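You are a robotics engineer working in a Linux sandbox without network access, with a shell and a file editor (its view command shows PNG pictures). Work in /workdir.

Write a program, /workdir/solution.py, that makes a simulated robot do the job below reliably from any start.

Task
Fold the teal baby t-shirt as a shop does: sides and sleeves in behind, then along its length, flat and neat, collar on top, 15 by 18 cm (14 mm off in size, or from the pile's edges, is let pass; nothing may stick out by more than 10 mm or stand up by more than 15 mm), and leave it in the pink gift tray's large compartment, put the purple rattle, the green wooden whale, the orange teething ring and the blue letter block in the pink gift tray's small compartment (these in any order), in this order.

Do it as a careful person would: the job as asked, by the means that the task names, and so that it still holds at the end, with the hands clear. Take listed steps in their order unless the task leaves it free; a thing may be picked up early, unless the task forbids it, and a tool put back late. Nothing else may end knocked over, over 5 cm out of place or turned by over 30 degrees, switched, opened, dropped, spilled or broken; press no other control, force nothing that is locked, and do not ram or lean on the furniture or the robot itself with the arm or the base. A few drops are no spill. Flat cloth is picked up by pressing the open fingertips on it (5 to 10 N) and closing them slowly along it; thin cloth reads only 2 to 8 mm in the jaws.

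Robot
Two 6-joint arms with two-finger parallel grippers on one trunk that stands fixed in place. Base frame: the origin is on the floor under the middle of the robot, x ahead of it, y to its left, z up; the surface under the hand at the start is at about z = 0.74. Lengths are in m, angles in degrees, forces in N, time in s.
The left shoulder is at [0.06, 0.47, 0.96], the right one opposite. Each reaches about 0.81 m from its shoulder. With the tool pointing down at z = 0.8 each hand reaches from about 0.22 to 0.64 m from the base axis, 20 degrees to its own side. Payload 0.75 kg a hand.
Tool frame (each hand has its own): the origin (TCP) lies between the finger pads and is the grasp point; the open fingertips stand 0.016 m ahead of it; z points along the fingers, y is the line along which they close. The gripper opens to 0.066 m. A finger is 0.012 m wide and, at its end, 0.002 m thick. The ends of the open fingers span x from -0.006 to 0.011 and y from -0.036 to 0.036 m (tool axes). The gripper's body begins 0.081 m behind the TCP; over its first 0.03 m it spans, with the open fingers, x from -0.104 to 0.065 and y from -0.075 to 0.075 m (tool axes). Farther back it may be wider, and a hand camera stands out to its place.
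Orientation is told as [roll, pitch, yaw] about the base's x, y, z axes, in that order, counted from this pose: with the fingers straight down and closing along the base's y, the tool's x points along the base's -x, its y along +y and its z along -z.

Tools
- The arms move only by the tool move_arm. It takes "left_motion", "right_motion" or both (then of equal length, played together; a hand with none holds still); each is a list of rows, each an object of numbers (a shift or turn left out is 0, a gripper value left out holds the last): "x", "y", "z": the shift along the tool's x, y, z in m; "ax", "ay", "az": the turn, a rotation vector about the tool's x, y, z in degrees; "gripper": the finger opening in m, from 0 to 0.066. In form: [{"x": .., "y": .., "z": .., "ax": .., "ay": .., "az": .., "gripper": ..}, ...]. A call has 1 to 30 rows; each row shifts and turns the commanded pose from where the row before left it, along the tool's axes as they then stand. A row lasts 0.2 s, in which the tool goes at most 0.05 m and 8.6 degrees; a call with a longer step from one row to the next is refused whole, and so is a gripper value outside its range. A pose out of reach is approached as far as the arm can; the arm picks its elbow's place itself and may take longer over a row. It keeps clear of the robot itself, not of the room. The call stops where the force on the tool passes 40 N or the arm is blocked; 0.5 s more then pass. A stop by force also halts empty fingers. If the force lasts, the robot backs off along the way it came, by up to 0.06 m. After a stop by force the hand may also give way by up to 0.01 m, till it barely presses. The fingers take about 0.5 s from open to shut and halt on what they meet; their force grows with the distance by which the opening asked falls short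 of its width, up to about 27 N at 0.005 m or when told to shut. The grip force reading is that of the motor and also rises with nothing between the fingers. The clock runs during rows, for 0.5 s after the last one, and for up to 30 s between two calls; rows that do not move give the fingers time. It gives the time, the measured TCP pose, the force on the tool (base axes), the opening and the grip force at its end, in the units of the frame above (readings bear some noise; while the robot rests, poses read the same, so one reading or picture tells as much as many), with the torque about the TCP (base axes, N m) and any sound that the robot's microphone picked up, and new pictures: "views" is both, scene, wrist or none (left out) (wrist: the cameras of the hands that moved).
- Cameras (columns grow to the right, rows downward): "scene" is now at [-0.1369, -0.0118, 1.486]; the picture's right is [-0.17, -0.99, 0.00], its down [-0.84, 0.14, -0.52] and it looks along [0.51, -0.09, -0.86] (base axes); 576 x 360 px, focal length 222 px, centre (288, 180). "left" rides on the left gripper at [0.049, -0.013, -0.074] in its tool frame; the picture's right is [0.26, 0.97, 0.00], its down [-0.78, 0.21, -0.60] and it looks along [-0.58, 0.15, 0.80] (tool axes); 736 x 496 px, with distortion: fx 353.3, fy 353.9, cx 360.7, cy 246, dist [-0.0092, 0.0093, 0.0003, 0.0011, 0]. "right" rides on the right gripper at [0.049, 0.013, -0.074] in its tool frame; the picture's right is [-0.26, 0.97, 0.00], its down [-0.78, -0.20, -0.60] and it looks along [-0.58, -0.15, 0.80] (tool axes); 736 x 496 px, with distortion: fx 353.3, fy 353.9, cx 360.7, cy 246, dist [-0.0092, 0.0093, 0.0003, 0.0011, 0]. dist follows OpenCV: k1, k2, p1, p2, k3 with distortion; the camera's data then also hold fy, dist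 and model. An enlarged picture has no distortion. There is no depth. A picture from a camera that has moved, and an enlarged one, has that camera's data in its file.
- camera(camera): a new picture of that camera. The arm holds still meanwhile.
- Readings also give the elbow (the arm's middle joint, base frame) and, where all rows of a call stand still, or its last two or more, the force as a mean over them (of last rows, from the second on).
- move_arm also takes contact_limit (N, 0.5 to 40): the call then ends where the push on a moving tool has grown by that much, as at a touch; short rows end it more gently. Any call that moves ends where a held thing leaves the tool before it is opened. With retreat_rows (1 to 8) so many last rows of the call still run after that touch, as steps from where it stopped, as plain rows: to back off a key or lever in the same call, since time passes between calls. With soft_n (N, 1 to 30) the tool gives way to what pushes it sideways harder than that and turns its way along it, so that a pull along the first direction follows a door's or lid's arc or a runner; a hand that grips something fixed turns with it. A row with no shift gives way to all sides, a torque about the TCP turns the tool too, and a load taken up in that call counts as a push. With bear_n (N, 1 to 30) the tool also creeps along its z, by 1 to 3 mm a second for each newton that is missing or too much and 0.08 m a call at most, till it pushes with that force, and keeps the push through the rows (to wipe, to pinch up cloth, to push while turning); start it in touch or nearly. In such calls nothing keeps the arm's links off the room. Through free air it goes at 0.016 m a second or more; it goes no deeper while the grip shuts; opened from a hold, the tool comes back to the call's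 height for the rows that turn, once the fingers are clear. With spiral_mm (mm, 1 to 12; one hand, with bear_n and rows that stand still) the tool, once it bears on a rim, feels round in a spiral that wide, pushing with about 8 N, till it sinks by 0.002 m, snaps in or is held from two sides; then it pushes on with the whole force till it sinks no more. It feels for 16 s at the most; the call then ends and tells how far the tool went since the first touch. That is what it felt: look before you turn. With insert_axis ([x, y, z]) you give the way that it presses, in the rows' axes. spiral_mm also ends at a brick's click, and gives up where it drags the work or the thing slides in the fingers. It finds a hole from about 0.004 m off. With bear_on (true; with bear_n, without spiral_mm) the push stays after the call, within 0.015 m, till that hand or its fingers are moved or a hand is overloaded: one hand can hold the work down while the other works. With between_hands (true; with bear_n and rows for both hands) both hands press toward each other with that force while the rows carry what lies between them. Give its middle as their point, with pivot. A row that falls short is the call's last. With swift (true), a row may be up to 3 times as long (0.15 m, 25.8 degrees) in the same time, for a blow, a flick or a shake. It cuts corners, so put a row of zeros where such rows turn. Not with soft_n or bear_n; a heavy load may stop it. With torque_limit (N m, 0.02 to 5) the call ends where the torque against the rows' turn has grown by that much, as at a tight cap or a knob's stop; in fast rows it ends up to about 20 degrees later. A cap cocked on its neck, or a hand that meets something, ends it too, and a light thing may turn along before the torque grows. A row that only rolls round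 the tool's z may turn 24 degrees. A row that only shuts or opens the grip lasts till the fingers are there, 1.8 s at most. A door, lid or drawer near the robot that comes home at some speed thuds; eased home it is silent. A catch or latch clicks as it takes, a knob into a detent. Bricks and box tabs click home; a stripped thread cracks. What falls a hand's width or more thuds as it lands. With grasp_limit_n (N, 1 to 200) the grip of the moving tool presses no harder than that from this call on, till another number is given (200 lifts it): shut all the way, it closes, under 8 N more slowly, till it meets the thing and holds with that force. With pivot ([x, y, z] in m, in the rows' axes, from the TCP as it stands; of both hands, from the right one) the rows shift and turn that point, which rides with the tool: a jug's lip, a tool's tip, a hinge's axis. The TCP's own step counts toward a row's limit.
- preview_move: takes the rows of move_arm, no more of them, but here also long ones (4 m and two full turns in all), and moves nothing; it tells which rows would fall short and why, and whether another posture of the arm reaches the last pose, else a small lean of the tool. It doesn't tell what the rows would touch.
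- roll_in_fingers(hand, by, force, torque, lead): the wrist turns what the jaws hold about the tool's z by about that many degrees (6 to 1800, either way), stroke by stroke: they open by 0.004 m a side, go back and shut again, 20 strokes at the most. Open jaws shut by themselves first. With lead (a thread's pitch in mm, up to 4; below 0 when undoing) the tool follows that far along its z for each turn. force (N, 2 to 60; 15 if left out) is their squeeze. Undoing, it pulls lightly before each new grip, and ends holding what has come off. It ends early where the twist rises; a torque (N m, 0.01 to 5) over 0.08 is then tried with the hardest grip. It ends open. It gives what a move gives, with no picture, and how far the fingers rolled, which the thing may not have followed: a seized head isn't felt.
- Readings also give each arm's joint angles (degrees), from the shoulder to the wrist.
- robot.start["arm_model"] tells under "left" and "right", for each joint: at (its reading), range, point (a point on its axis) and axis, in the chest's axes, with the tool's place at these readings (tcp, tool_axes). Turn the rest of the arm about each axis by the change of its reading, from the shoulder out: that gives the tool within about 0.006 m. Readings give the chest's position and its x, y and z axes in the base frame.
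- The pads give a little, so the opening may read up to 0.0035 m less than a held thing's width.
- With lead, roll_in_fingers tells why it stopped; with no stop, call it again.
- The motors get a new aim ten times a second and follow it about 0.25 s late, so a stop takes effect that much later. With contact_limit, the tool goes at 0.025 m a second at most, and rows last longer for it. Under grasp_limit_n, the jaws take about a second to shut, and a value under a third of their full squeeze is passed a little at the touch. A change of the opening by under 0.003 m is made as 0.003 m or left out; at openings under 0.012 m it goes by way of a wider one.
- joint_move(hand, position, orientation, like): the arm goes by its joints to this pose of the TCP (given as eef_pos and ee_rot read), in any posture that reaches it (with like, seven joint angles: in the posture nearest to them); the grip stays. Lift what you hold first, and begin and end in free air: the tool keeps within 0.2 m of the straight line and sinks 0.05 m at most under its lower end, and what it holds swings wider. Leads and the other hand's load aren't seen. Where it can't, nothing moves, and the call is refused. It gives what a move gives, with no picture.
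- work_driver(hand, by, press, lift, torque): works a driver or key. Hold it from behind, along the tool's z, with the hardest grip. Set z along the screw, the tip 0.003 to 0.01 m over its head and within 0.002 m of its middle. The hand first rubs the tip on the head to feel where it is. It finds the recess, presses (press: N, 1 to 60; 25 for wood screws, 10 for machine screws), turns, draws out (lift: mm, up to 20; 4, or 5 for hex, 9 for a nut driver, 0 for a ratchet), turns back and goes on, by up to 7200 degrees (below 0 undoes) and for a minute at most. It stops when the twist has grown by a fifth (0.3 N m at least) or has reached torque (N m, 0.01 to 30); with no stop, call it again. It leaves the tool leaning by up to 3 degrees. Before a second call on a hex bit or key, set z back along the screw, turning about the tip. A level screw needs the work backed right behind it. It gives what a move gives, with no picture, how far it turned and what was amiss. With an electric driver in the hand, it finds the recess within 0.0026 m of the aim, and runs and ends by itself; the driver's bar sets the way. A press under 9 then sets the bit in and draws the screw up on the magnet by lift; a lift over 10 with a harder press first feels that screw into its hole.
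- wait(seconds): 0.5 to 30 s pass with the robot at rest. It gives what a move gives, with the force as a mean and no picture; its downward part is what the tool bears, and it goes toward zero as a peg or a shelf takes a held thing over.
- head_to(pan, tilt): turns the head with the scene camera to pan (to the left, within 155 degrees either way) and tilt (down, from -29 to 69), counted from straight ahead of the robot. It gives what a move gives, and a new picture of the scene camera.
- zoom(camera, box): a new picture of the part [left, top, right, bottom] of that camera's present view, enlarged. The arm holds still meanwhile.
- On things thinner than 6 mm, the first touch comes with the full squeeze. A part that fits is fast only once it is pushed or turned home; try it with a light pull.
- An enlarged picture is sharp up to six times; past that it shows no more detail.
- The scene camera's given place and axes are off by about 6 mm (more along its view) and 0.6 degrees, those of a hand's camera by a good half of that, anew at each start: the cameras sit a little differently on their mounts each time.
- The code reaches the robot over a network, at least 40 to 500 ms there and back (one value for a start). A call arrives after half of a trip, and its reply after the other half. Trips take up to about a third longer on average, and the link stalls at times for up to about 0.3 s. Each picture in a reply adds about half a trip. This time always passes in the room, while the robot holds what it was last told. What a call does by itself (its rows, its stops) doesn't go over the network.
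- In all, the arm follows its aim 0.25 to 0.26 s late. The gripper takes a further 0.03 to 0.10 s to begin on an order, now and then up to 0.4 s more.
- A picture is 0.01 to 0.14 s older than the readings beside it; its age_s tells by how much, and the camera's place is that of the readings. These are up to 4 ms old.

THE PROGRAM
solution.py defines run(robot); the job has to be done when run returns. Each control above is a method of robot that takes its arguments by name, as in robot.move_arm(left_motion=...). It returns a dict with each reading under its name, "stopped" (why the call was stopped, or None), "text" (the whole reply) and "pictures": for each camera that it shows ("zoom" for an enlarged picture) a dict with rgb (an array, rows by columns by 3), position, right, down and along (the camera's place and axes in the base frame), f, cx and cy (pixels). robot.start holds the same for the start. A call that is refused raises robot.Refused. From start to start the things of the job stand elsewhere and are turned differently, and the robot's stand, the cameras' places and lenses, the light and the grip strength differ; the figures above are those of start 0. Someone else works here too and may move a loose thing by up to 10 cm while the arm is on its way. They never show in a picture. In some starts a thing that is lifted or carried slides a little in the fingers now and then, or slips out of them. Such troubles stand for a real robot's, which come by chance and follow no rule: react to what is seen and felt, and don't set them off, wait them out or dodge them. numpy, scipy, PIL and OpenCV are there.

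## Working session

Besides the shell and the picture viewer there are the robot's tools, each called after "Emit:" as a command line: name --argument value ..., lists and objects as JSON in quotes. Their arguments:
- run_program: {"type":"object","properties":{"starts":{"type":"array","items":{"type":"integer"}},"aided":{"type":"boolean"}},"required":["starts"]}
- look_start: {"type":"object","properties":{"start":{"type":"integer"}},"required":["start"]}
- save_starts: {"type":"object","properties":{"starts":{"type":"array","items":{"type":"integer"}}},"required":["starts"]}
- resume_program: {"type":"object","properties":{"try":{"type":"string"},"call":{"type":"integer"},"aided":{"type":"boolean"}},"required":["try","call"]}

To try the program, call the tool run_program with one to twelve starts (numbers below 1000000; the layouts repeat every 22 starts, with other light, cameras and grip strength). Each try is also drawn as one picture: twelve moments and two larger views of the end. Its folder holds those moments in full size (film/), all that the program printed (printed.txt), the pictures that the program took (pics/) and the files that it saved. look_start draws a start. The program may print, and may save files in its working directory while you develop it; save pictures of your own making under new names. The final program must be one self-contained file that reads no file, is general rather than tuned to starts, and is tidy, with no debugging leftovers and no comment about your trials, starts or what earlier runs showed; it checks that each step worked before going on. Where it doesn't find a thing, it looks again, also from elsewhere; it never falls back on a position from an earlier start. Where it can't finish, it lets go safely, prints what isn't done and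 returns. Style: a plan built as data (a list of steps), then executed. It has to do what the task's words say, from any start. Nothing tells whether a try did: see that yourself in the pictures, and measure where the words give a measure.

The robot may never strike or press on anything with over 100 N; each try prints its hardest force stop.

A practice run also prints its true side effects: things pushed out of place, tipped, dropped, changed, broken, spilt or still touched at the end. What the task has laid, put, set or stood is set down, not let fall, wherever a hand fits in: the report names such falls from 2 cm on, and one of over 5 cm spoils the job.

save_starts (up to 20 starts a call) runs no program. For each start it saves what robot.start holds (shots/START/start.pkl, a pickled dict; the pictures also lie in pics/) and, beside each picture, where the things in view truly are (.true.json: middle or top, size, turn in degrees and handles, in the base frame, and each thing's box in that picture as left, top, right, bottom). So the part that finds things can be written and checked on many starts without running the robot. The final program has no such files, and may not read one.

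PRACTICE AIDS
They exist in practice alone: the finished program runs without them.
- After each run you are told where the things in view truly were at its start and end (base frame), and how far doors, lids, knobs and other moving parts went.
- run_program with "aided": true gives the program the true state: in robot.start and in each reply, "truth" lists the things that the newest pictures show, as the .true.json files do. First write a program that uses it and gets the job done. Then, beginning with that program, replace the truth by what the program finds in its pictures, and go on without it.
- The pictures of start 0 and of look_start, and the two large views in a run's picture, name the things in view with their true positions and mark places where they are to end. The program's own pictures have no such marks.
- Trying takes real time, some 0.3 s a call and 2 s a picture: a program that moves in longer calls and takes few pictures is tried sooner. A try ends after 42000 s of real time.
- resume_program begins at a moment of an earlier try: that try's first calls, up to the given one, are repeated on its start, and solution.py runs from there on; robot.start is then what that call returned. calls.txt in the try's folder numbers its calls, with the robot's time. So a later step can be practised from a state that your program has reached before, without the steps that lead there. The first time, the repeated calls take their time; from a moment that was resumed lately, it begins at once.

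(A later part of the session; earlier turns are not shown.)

View /workdir/tmp/a.png

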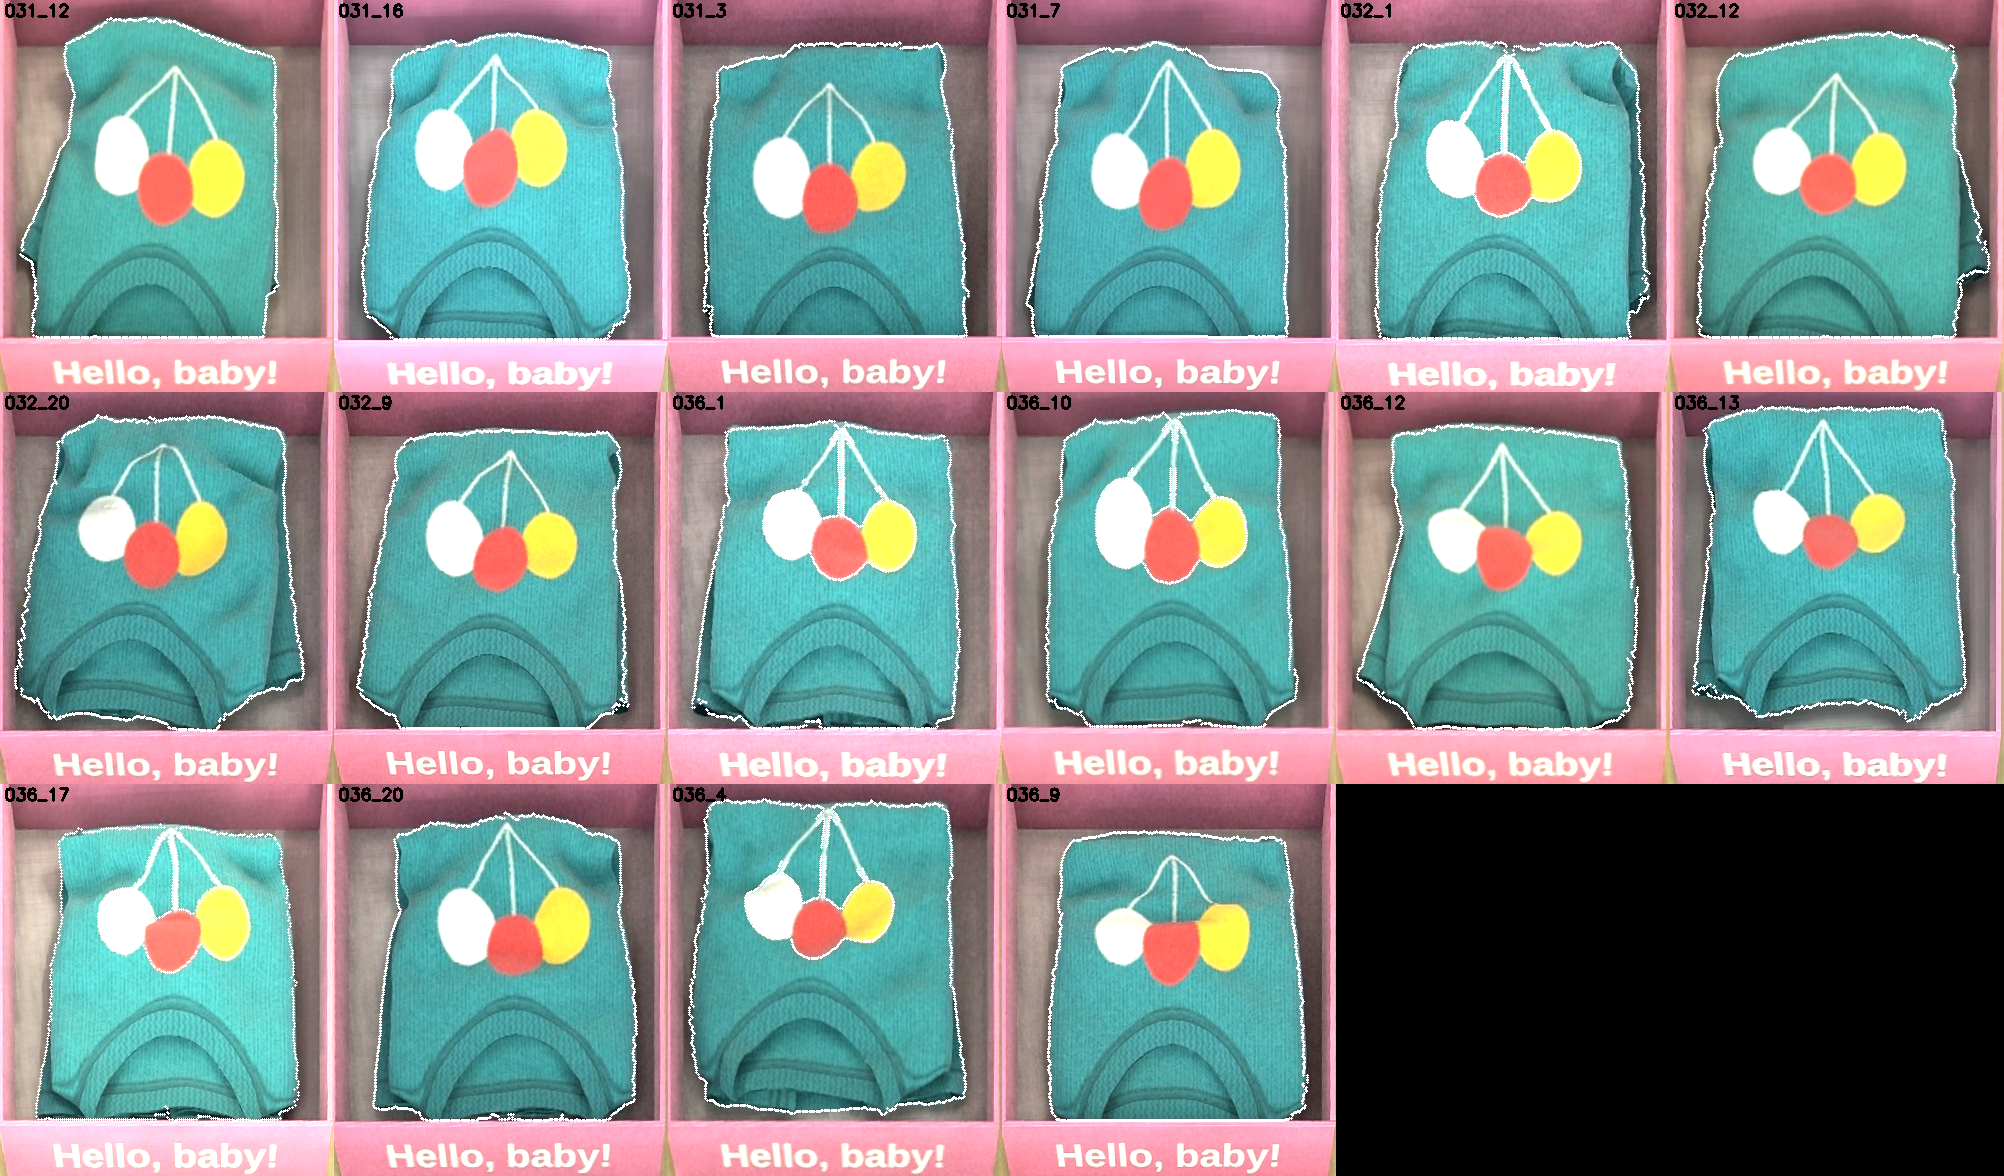

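```bash
cd /workdir && ls dev && wc -l dev/core.py dev/things.py dev/cloth.py dev/job.py dev/x0.py && cat dev/mk.sh && cat dev/core.py
```

```text
an1.py
an10.py
an11.py
an12.py
an13.py
an2.py
an3.py
an4.py
an5.py
an6.py
an7.py
an8.py
an9.py
base.py
cloth.py
cloth_025.py
cloth_old.py
core.py
core_old.py
e1.py
e10.py
e11.py
e12.py
e13.py
e14.py
e2.py
e3.py
e4.py
e5.py
e6.py
e7.py
e8.py
e9.py
hm.py
job.py
job_025.py
job_031.py
job_032.py
job_034.py
lg.sh
load.py
mk.sh
ortho.py
ph.py
sheet.py
show.sh
sk.py
t1.py
t2.py
things.py
x0.py
x1.py
x2.py
  521 dev/core.py
  142 dev/things.py
  195 dev/cloth.py
  547 dev/job.py
   29 dev/x0.py
 1434 total
#!/bin/bash
# usage: mk.sh [resume_folder calls] ; extra python for dev_setup in $EXTRA ; extra file in $X ; number of steps in $N
cd /workdir
cat dev/core.py dev/things.py dev/cloth.py dev/job.py $X | grep -v '^    job, plan = Job(Rig(robot)), make_plan()' > solution.py
if [ -n "$1" ]; then
cat >> solution.py <<F
def dev_setup(robot):
    job, purpose = load_job(robot, '$1_start%d' % start_no(), $2); plan = make_plan(); plan = plan[[s[0] for s in plan].index(purpose):]
F
else
cat >> solution.py <<F
def dev_setup(robot):
    job, plan = Job(Rig(robot)), make_plan(); job.rig.robot = Counting(robot)
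F
fi
cat >> solution.py <<F
    $EXTRA
    return job, plan[:$N]
F
python3 -m pyflakes solution.py 2>/dev/null; python3 -c "import ast;ast.parse(open('solution.py').read())"
import re
from dataclasses import dataclass, field
from itertools import product

import cv2
import numpy as np
from scipy.optimize import least_squares
from scipy.spatial.transform import Rotation
import time, os, pickle  #dbg

# ---------------------------------------------------------------- geometry

TABLE = 0.74                    # height of the table top
CLOTH = TABLE + 0.004           # height of the flat shirt's edge
UP = np.array([0.0, 0.0, 1.0])
DOWN = np.diag([-1.0, 1.0, -1.0])   # tool axes with the fingers straight down
HANDS = ("left", "right")
SIDE = {"left": 1, "right": -1}
OTHER = {"left": "right", "right": "left"}


class Failure(Exception):
    """A step could not be done."""


def vec(*values):
    return np.array(values, float)


def turn(rotvec):
    return Rotation.from_rotvec(rotvec).as_matrix()


def rotvec(matrix):
    return Rotation.from_matrix(matrix).as_rotvec()


def orient(heading, tilt=0.0, roll=0.0):
    """Tool axes: fingers down, leaning by tilt toward heading, closing across it."""
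    return Rotation.from_euler("ZYX", [heading, -tilt, roll], degrees=True).as_matrix() @ DOWN


def unit(degrees):
    return vec(np.cos(np.radians(degrees)), np.sin(np.radians(degrees)), 0.0)


def bearing(direction):
    return np.degrees(np.arctan2(direction[1], direction[0]))


def wrap(angle, period=360.0):
    return (angle + period / 2) % period - period / 2


class Frame:
    """A place on the table: u runs along the angle, v to its left."""

    def __init__(self, x, y, angle):
        self.origin, self.angle = vec(x, y, TABLE), angle
        self.u, self.v = unit(angle), unit(angle + 90)

    def at(self, u, v, height=0.0):
        return self.origin + u * self.u + v * self.v + height * UP

    def carry(self, points):
        """The base coordinates of points given as rows of u, v and, if they have one, height."""
        return self.origin + points @ np.stack([self.u, self.v, UP])[:points.shape[1]]

    def local(self, points):
        offset = np.asarray(points)[..., :2] - self.origin[:2]
        return np.stack([offset @ self.u[:2], offset @ self.v[:2]], -1)

    def toward(self, goal, share):
        return Frame(*(self.origin + share * (goal.origin - self.origin))[:2],
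                     self.angle + share * wrap(goal.angle - self.angle))

    def near(self, other, distance, angle):
        return np.linalg.norm(self.origin - other.origin) < distance and abs(wrap(self.angle - other.angle)) < angle
    def __repr__(self): return 'Frame(%.4f, %.4f, %.1f)' % (*self.origin[:2], self.angle)  #dbg


def outline_distance(points, polygon):
    """Signed distance of 2D points from a closed polygon."""
    edge = np.roll(polygon, -1, 0) - polygon
    offset = points[:, None] - polygon
    share = np.clip((offset * edge).sum(-1) / (edge * edge).sum(-1), 0, 1)
    offset = offset - share[..., None] * edge
    distance = np.hypot(offset[..., 0], offset[..., 1])
    rows, nearest = np.arange(len(points)), distance.argmin(1)
    edge, offset = edge[nearest], offset[rows, nearest]
    return distance[rows, nearest] * np.sign(edge[:, 0] * offset[:, 1] - edge[:, 1] * offset[:, 0])


# -------------------------------------------------------------- kinematics

UPPER_ARM, FOREARM, HAND = 0.3059, 0.3, 0.216   # HAND: wrist to fingertips
TIP = 0.016                                     # fingertips ahead of the TCP
TOOL_IN_WRIST = np.array([[0.0, 0, 1], [0, 1, 0], [-1, 0, 0]])
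STIFFNESS = vec(60, 265, 227, 14, 40, 14)       # of the joints, N m per radian
BODY = np.array([(0.065, 0, -0.097), (-0.104, 0, -0.097), (0, 0.085, -0.097), (0, -0.085, -0.097)])
ROBOT_FRONT, ROOM_LEFT = 0.177, 0.66            # the gripper's body stays between these


class Arm:
    """One arm. A pose is (middle of the fingertips, tool axes)."""

    def __init__(self, name, reply):
        self.name = name
        self.shoulder = vec(*reply["chest position"]) + vec(*reply["arm_model"][name]["point"][1])
        self.errors = np.zeros(12)          # joint zeros, camera shift, camera turn
        self.command = self.reading(reply)  # as the motors count it
        self.trim = np.zeros(3)             # added to every aim, against friction and sag
        self.aim = self.command
        self.exact = True                   # whether the command is known exactly

    def follow(self, command, reply, cut_short):
        """Keep track of a move: its last command or, if it was cut short, where the arm has got to."""
        self.command = self.reading(reply) if cut_short else command
        if cut_short:
            self.trim, self.exact = np.zeros(3), False
        tip, axes = self.true(self.command)
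        self.aim = tip - self.trim, axes

    def reading(self, reply):
        axes = Rotation.from_euler("xyz", reply[self.name + "_ee_rot"], degrees=True).as_matrix() @ DOWN
        return vec(*reply[self.name + "_eef_pos"]) + TIP * axes[:, 2], axes

    def joints(self, pose):
        wrist = pose[0] - HAND * pose[1][:, 2] - self.shoulder
        out, span = np.hypot(wrist[0], wrist[1]), np.linalg.norm(wrist)
        azimuth = np.arctan2(wrist[1], wrist[0])
        cosine = (UPPER_ARM ** 2 + span ** 2 - FOREARM ** 2) / (2 * UPPER_ARM * span)
        upper = np.arctan2(wrist[2], out) + np.arccos(np.clip(cosine, -1, 1))
        fore = np.arctan2(wrist[2] - UPPER_ARM * np.sin(upper), out - UPPER_ARM * np.cos(upper))
        base = Rotation.from_euler("ZY", [azimuth, -fore]).as_matrix()
        hand = Rotation.from_matrix(base.T @ pose[1] @ TOOL_IN_WRIST.T).as_euler("XYX")
        return vec(azimuth, upper, fore - upper, *hand)

    def pose(self, joints):
        azimuth, upper, fore = joints[0], joints[1], joints[1] + joints[2]
        axes = (Rotation.from_euler("ZY", [azimuth, -fore]) * Rotation.from_euler("XYX", joints[3:])).as_matrix()
        axes = axes @ TOOL_IN_WRIST
        out = UPPER_ARM * np.cos(upper) + FOREARM * np.cos(fore)
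        height = UPPER_ARM * np.sin(upper) + FOREARM * np.sin(fore)
        return self.shoulder + vec(out * np.cos(azimuth), out * np.sin(azimuth), height) + HAND * axes[:, 2], axes

    def true(self, read):
        return self.pose(self.joints(read) + self.errors[:6])

    def as_read(self, true):
        return self.pose(self.joints(true) - self.errors[:6])

    def pushing(self, pose, force):
        """The aim at which the soft joints keep the fingertips at the pose while they push with the force."""
        joints = self.joints(pose)
        levers = np.array([self.pose(joints + step)[0] - self.pose(joints)[0] for step in 1e-5 * np.eye(6)]) / 1e-5
        return self.pose(joints + levers @ force / STIFFNESS)

    def reaches(self, pose):
        if np.linalg.norm(pose[0] - HAND * pose[1][:, 2] - self.shoulder) > 0.583:
            return False
        joints = np.degrees(self.joints(pose))
        return joints[1] > 13.5 and abs(joints[5]) < 170

    def has_room(self, pose, margin=0.0):
        tip, axes = self.as_read(pose)
        body = tip + BODY @ axes.T
        return body[:, 0].min() > ROBOT_FRONT + margin and body[:, 1].max() < ROOM_LEFT

    def leaned(self, tip, axes, toward=None, most=48):
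        """The pose with the least further lean that is in reach: toward a heading if that will do, else outward."""
        outward = bearing(tip - self.shoulder)
        for heading, lean in product([outward] if toward is None else [toward, outward], range(most + 1)):
            pose = tip, turn(np.radians(lean) * unit(heading - 90)) @ axes
            if self.reaches(pose):
                return pose
        raise Failure(f"the {self.name} hand does not reach its place")

    def level(self, tip, heading, most=48):
        """A pose in reach whose fingers close along the table, across the heading."""
        outward = abs(wrap(bearing(tip - self.shoulder) - heading)) < 90
        return self.leaned(tip, orient(heading), heading if outward else heading + 180, most)


# ----------------------------------------------------------------- cameras

class View:
    """A picture with its camera's corrected place and axes."""

    def __init__(self, picture, arm=None, reply=None):
        self.rgb, self.arm = picture["rgb"], arm
        self.focal = vec(picture["f"], picture.get("fy", picture["f"]))
        self.centre = vec(picture["cx"], picture["cy"])
        self.dist = np.array(picture.get("dist", np.zeros(5)), float)
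        left, _, right = np.linalg.svd(np.stack([picture["right"], picture["down"], picture["along"]], 1))
        self.given = vec(*picture["position"]), left @ right
        if arm:
            read = arm.reading(reply)
            self.joints = arm.joints(read)
            self.given = read[1].T @ (self.given[0] - read[0]), read[1].T @ self.given[1]
        self.place, self.axes = self.given

    def correct(self, errors):
        """Apply a mount's shift and turn, preceded for a hand camera by the joint zeros."""
        self.place, self.axes = self.given[0] + errors[-6:-3], turn(errors[-3:]) @ self.given[1]
        if self.arm:
            self.tool = self.arm.pose(self.joints + errors[:6])
            self.place, self.axes = self.tool[0] + self.tool[1] @ self.place, self.tool[1] @ self.axes
        return self

    def rays(self, pixels):
        flat = (np.atleast_2d(pixels) + 0.5 - self.centre) / self.focal
        if self.dist.any():
            flat = cv2.undistortPoints(flat[:, None], np.eye(3), self.dist)[:, 0]
        return np.column_stack([flat, np.ones(len(flat))])

    def meet(self, rays, height):
        rays = rays @ self.axes.T
        return self.place + rays * ((height - self.place[2]) / np.minimum(rays[:, 2], -1e-3))[:, None]

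    def points(self, pixels, height):
        return self.meet(self.rays(pixels), height)

    def pixels(self, points):
        local = (np.atleast_2d(points) - self.place) @ self.axes
        flat = local[:, :2] / np.maximum(local[:, 2:], 1e-3)
        radius2 = (flat ** 2).sum(1, keepdims=True)
        return flat * (1 + self.dist[0] * radius2 + self.dist[1] * radius2 ** 2) * self.focal + self.centre - 0.5

    def shares(self):
        """Red, green and blue shares of each pixel, and its brightness."""
        rgb = cv2.GaussianBlur(self.rgb, (0, 0), 0.8).astype(np.float32)
        total = rgb.sum(-1) + 1
        return rgb[..., 0] / total, rgb[..., 1] / total, rgb[..., 2] / total, total


def box(size):
    return np.ones((size, size), np.uint8)


def cloth_mask(view):
    red, green, blue, total = view.shares()
    mask = (green - red > 0.09) & (blue - red > 0.07) & (abs(green - blue) < 0.085) & (total > 80)
    return cv2.morphologyEx(mask.astype(np.uint8), cv2.MORPH_OPEN, box(3))


def table_mask(view):
    red, green, blue, total = view.shares()
    mask = (red - blue > 0.05) & (green - blue > 0.05) & (abs(red - green) < 0.06) & (total > 170)
    return mask.astype(np.uint8)


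def cloth_edge(view, ground=None, count=150):
    """Pixels (to a fraction) where the shirt borders on the ground, by default the table."""
    cloth = cloth_mask(view)
    ground = table_mask(view) if ground is None else ground
    outlines = [c[:, 0] for c in cv2.findContours(cloth, cv2.RETR_EXTERNAL, cv2.CHAIN_APPROX_NONE)[0]
                if cv2.contourArea(c) > 300]
    if not outlines:
        return np.zeros((0, 2))
    col, row = np.concatenate(outlines).T
    beside = cv2.dilate(cv2.erode(ground, box(3)), box(11))
    foreign = cv2.dilate(cv2.erode(1 - (cloth | ground), box(5)), box(13))
    keep = (beside[row, col] > 0) & (foreign[row, col] == 0)
    keep &= (col > 4) & (row > 4) & (col < cloth.shape[1] - 5) & (row < cloth.shape[0] - 5)
    stride = max(1, keep.sum() // count)
    col, row = col[keep][::stride], row[keep][::stride]
    if not len(col):
        return np.zeros((0, 2))
    soft = cv2.GaussianBlur(cloth.astype(np.float32), (0, 0), 2)
    normal = -np.stack([cv2.Sobel(soft, -1, 1, 0)[row, col], cv2.Sobel(soft, -1, 0, 1)[row, col]], -1)
    normal /= np.linalg.norm(normal, axis=1, keepdims=True) + 1e-9
    pixels, steps = np.column_stack([col, row]), np.arange(-3, 4.01, 0.25)
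    across = (pixels[:, None] + steps[:, None] * normal[:, None]).astype(np.float32)
    red = cv2.GaussianBlur(view.rgb[..., 0].astype(np.float32), (0, 0), 0.8)
    rise = np.maximum(np.diff(cv2.remap(red, across[..., 0], across[..., 1], cv2.INTER_LINEAR), axis=1), 0) ** 2
    return pixels + normal * (rise @ (steps[1:] - 0.125) / (rise.sum(1) + 1e-9))[:, None]


# The flat shirt's outline: u from the hem to the collar, v to the side.
HALF_SHIRT = np.array([(0.0, 0.1356), (0.2055, 0.1358), (0.1911, 0.1729), (0.2666, 0.2208), (0.2955, 0.1717),
                       (0.3151, 0.1331), (0.3475, 0.0593), (0.3585, 0.0462), (0.3474, 0.0243)])
SHIRT = np.concatenate([HALF_SHIRT, [(0.3442, 0.0)], HALF_SHIRT[::-1] * [1, -1]])
SHIRT_MIDDLE = 0.183


def fit_outline(points, polygon, guess, within=0.004):
    """The frame in which the polygon fits the points, and the share of points that lie on it."""
    state = vec(*guess.origin[:2], guess.angle)
    for scale in (0.01, within / 4):
        fit = least_squares(lambda s: outline_distance(Frame(*s).local(points), polygon) / scale, state,
                            x_scale=[0.01, 0.01, 3], loss="cauchy", max_nfev=30)
        state = fit.x
    return Frame(*state), np.mean(abs(fit.fun) < 4)


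def fingertip_corners(views):
    """The outer corner of each open fingertip: (point in tool axes, pixel) pairs."""
    brightest = np.max([cv2.GaussianBlur(view.rgb, (0, 0), 0.7).max(-1) for view in views], 0).astype(np.float32)
    view, found = views[0], []
    for side in (1, -1):
        corner = vec(0.008, 0.033 * side, 0)
        col, row = np.round(view.pixels(view.tool[0] + view.tool[1] @ corner)[0]).astype(int)
        patch = cv2.resize(brightest[row - 40:row + 40, col - 40:col + 40], None, fx=4, fy=4)
        dark = patch < (np.percentile(patch, 4) + np.percentile(patch, 50)) / 2
        count, labels, stats, _ = cv2.connectedComponentsWithStats(dark.astype(np.uint8))
        if count > 1:
            rows, cols = np.nonzero(labels == 1 + stats[1:, 4].argmax())
            score = -rows - cols * side * (0.15 if side == SIDE[view.arm.name] else 1.0)
            best = score > score.max() - 2
            found.append((corner, (vec(cols[best].mean(), rows[best].mean()) + 0.5) / 4 - 40.5 + (col, row)))
    return found


# ------------------------------------------------------------------- robot

OPEN = 0.066


def motion_row(before, after):
    """The row of move_arm that leads from a pose to (tip, axes, opening or None)."""
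    shift = before[1].T @ (after[0] - TIP * after[1][:, 2] - before[0] + TIP * before[1][:, 2])
    spin = np.degrees(rotvec(before[1].T @ after[1]))
    row = {key: round(float(value), 6) for key, value in zip(("x", "y", "z", "ax", "ay", "az"), (*shift, *spin))}
    return row if after[2] is None else {**row, "gripper": float(after[2])}


class Rig:
    """The robot, moved and read in true base coordinates."""

    def __init__(self, robot):
        self.robot, self.reply = robot, robot.start
        self.arms = {hand: Arm(hand, robot.start) for hand in HANDS}
        self.scene_errors = np.zeros(6)
        self.scene = View(robot.start["pictures"]["scene"])
        self.t0 = time.time(); self.count = 0; self.trace = []; self.truth = robot.start.get('truth')  #dbg

    def where(self, hand):
        return self.arms[hand].true(self.arms[hand].reading(self.reply))

    def force(self, hand):
        return vec(*self.reply.get(hand + "_mean force", self.reply[hand + "_contact_force"]))

    def opening(self, hand):
        return self.reply[hand + "_opening"]

    def play(self, paths, may_stop=False, **options):
        """Run {hand: [(tip, axes, opening or None), ...]}, a row each. Returns why it stopped, if it may."""
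        arms = {hand: self.arms[hand] for hand in paths}
        goals = [{hand: (*arms[hand].as_read((tip + arms[hand].trim, axes)), opening)
                  for hand, (tip, axes, opening) in zip(paths, row)} for row in zip(*paths.values())]
        shortfalls = 0
        while goals:
            rows = [{hand: arm.command for hand, arm in arms.items()}]
            for goal in goals:
                parts = self.line(rows[-1], goal, 0.046, 8.4)
                rows += [{hand: (*pose[:2], goal[hand][2]) for hand, pose in zip(parts, row)}
                         for row in zip(*parts.values())]
            self.reply = self.robot.move_arm(**options, **{
                hand + "_motion": [motion_row(before[hand], after[hand]) for before, after in zip(rows, rows[1:31])]
                for hand in arms})
            short = dict(re.findall(r"(left|right) hand out of reach\D*(\d+)", self.reply["text"]))
            played = min(30, len(rows) - 1, *map(int, short.values()))
            for hand, arm in arms.items():
                arm.follow(rows[played][hand][:2], self.reply, self.reply["stopped"] or hand in short)
            self.log_move(paths)  #dbg
            if self.reply["stopped"]:
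                if may_stop:
                    return self.reply["stopped"]
                raise Failure(self.reply["stopped"].split(";")[0])
            goals, shortfalls = rows[played + 1:], shortfalls + bool(short)
            if shortfalls > 3:
                raise Failure(f"the {' and '.join(short)} hand does not reach its place")
        return None

    def can_reach(self, hand, pose):
        """Whether the robot itself finds the pose in reach and clear of its body, with a little to spare."""
        arm = self.arms[hand]
        row = motion_row(arm.command, (*arm.as_read((pose[0] - (0.004, 0, 0), pose[1])), None))
        return "short" not in self.robot.preview_move(**{hand + "_motion": [row]})["text"]

    def synchronise(self, hand):
        """After a move that ended early, give the arm its command afresh as an absolute pose."""
        arm = self.arms[hand]
        if not arm.exact:
            tip, axes = arm.command
            self.reply = self.robot.joint_move(
                hand=hand, position=(tip - TIP * axes[:, 2]).tolist(), like=self.reply[hand + "_joint angles"],
                orientation=Rotation.from_matrix(axes @ DOWN).as_euler("xyz", degrees=True).tolist())
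            arm.exact = not self.reply["stopped"]
            self.log_move([hand])  #dbg

    def line(self, starts, goals, step=0.035, spin=7.5, opening=None):
        """Straight paths of equal length from starts to goals."""
        spins = {hand: rotvec(starts[hand][1].T @ goals[hand][1]) for hand in goals}
        rows = int(np.ceil(max(max(np.linalg.norm(goals[hand][0] - starts[hand][0]) / step,
                                   np.degrees(np.linalg.norm(spins[hand])) / spin, 1) for hand in goals)))
        return {hand: [(starts[hand][0] + (goals[hand][0] - starts[hand][0]) * k / rows,
                        starts[hand][1] @ turn(spins[hand] * k / rows), opening) for k in range(1, rows + 1)]
                for hand in goals}

    def go(self, *stages, step=0.035, spin=7.5, opening=None, rest=0, **options):
        """Move through the stages, each {hand: pose}, in straight lines."""
        at = {hand: self.arms[hand].aim for stage in stages for hand in stage}
        paths = {hand: [] for hand in at}
        for stage in stages:
            for hand, path in self.line(at, {**at, **stage}, step, spin, opening).items():
                paths[hand] += path
            at.update(stage)
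        return self.play({hand: path + path[-1:] * rest for hand, path in paths.items()}, **options)

    def shifted(self, hands, shift):
        return {hand: (self.arms[hand].aim[0] + shift, self.arms[hand].aim[1]) for hand in hands}

    def jaws(self, hands, openings, **options):
        return self.play({hand: [(*self.arms[hand].aim, opening) for opening in openings] for hand in hands},
                         **options)

    def untrim(self, hands):
        for hand in hands:
            self.arms[hand].trim = np.zeros(3)

    def settle(self, hands, within=0.0015, weights=(1, 1, 1), tries=3):
        """Trim the commands until the fingertips stand at their aims."""
        for _ in range(tries):
            misses = {hand: (self.arms[hand].aim[0] - self.where(hand)[0]) * weights for hand in hands}
            misses = {hand: miss for hand, miss in misses.items() if np.linalg.norm(miss) > within}
            if not misses:
                return
            for hand, miss in misses.items():
                self.arms[hand].trim = np.clip(self.arms[hand].trim + miss, -0.015, 0.015)
            self.jaws(misses, [None])

    def turn_head(self, pan, tilt):
        self.reply = self.robot.head_to(pan=pan, tilt=tilt)
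        self.scene = View(self.reply["pictures"]["scene"]).correct(self.scene_errors)

    def look(self, point, width):
        """An enlarged scene picture that spans about this width at the point."""
        rows, cols = self.scene.rgb.shape[:2]
        half = width / 2 * self.scene.focal[0] / ((point - self.scene.place) @ self.scene.axes[:, 2])
        half = np.clip(half, cols / 12, cols / 2) * vec(1, rows / cols)
        middle = np.clip(self.scene.pixels(point)[0], half, vec(cols, rows) - half)
        reply = self.robot.zoom(camera="scene", box=[int(round(v)) for v in (*(middle - half), *(middle + half))])
        self.truth = reply.get('truth') or self.truth  #dbg
        return View(reply["pictures"]["zoom"]).correct(self.scene_errors)

    def look_with(self, hand):
        picture = self.robot.camera(camera=hand)["pictures"][hand]
        return View(picture, self.arms[hand], self.reply).correct(self.arms[hand].errors)

    def calibrate(self, scene_views, hand_views, shirt):
        """Find the arms' and cameras' errors that make all views agree on the flat shirt."""
        views = scene_views + hand_views["left"] + hand_views["right"]
        rays = [view.rays(pixels) if len(pixels) else np.zeros((0, 3))
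                for view in views for pixels in [cloth_edge(view, count=70)]]
        corners = {hand: fingertip_corners(hand_views[hand]) for hand in HANDS}
        arm_spread = vec(0.012, 0.006, 0.008, 0.04, 0.025, 0.04, *[0.002] * 3, *[0.005] * 3)
        spread = np.concatenate([[0.004] * 3, [0.007] * 3, arm_spread, arm_spread])
        parts = {None: slice(3, 9), self.arms["left"]: slice(9, 21), self.arms["right"]: slice(21, 33)}

        def misfit(state, scale):
            frame, terms = Frame(*state[:3]), [state[3:] / spread]
            for view, ray in zip(views, rays):
                view.correct(state[parts[view.arm]])
                error = outline_distance(frame.local(view.meet(ray, CLOTH)), SHIRT) / scale
                terms.append(0.4 * np.sign(error) * np.sqrt(np.log1p(error ** 2)))
            for hand in HANDS:
                view = hand_views[hand][0]
                for corner, pixel in corners[hand]:
                    error = (view.pixels(view.tool[0] + view.tool[1] @ corner)[0] - pixel) / 8000 / scale
                    terms.append(3 * np.arctan(error / 3))
            return np.concatenate(terms)

        state = np.concatenate([shirt.origin[:2], [shirt.angle], np.zeros(30)])
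        for scale in (0.015, 0.004, 0.0012):
            state = least_squares(misfit, state, args=(scale,), x_scale=[0.01, 0.01, 1, *spread], max_nfev=8).x
        misfit(state, scale)
        shirt = Frame(*state[:3])
        agreement = [np.mean(abs(outline_distance(shirt.local(view.meet(ray, CLOTH)), SHIRT)) < 0.004)
                     for view, ray in zip(views, rays) if len(ray)]
        self.scene_errors = state[parts[None]]
        self.scene.correct(self.scene_errors)
        for arm in self.arms.values():
            arm.errors, arm.trim = state[parts[arm]], np.zeros(3)
            arm.aim = arm.true(arm.command)
        self.note('calib', shirt, np.round(agreement, 2), [len(r) for r in rays], '\n ', np.round(state[3:9] * ([1000] * 3 + [57.3] * 3), 1), *[np.round(a.errors * ([57.3] * 6 + [1000] * 3 + [57.3] * 3), 1) for a in self.arms.values()])  #dbg
        return agreement
#dbg{
    def note(self, *a):
        with open('log.txt', 'a') as f: print('#', *a, file=f)
    def log_move(self, hs):
        import inspect
        names = [f.function for f in inspect.stack(0)[2:6] if f.function not in ('play', 'go', 'jaws', '<lambda>')]
        o = '%-9s w%.0f t%.1f' % (names[0][:9], time.time()-self.t0, self.reply['time'])
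        for h in hs:
            a = self.arms[h]; p, R = self.where(h)
            o += ' | %s %s e%s r%s F%s o%.1f g%.0f' % (h[0], np.round(p*1000).astype(int), np.round((p-a.aim[0])*1000).astype(int), np.round(np.degrees(rotvec(R@a.aim[1].T))).astype(int), np.round(self.force(h)).astype(int), self.opening(h)*1000, self.reply[h+'_grasp_force'])
        extra = [l for l in self.reply['text'].split('\n') if not l.startswith(('left_', 'right_', 'time', 'chest', 'head', 'left joints', 'right joints'))]
        with open('log.txt', 'a') as f: print(o, self.reply['stopped'] or '', *[e[:200] for e in extra if not self.reply['stopped']], file=f)
        with open('trace.pkl', 'ab') as f: pickle.dump((names[0], {k: v for k, v in self.reply.items() if k not in ('pictures', 'truth')}, {h: (a.command, a.aim, a.trim, a.errors) for h, a in self.arms.items()}, self.scene_errors), f)
    def keep(self, view, tag):
        self.count += 1; cv2.imwrite('d%03d_%s.jpg' % (self.count, tag), view.rgb[..., ::-1], [cv2.IMWRITE_JPEG_QUALITY, 95])
        with open('views.pkl', 'ab') as f: pickle.dump((self.count, tag, {k: (v.name if k == 'arm' and v else v) for k, v in view.__dict__.items() if k != 'rgb'}), f)
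        return view
    def snap(self, tag, point, width=0.55): return self.keep(self.look(point, width), tag)
    def snap_hand(self, tag, hand): return self.keep(self.look_with(hand), tag + '_' + hand[0])
    def shirt_truth(self, frame):
        t = self.thing('shirt')
        if t: self.note('truth top %.3f' % t['top_z'], 'corners', *[np.round(frame.local(p) * 1000).astype(int) for p in t['corners']], 'own', *[np.round([*frame.local(p) * 1000, p[2] * 1000 - 740]).astype(int) for p in t['own_corners']], 'neck', np.round(frame.local(t['neck']) * 1000).astype(int))
    def lean(self, R): return round(float(np.degrees(np.arccos(np.clip(-R[2, 2], -1, 1)))))
    def thing(self, name):
        for t in self.truth or []:
            if t['name'].endswith(name): return t
#dbg}


#dbg{
def start_no(): return int(os.getcwd().split('start')[-1].split('_')[0])
def run_no(): return int(os.path.basename(os.getcwd()).split('_')[0])
#dbg}
```

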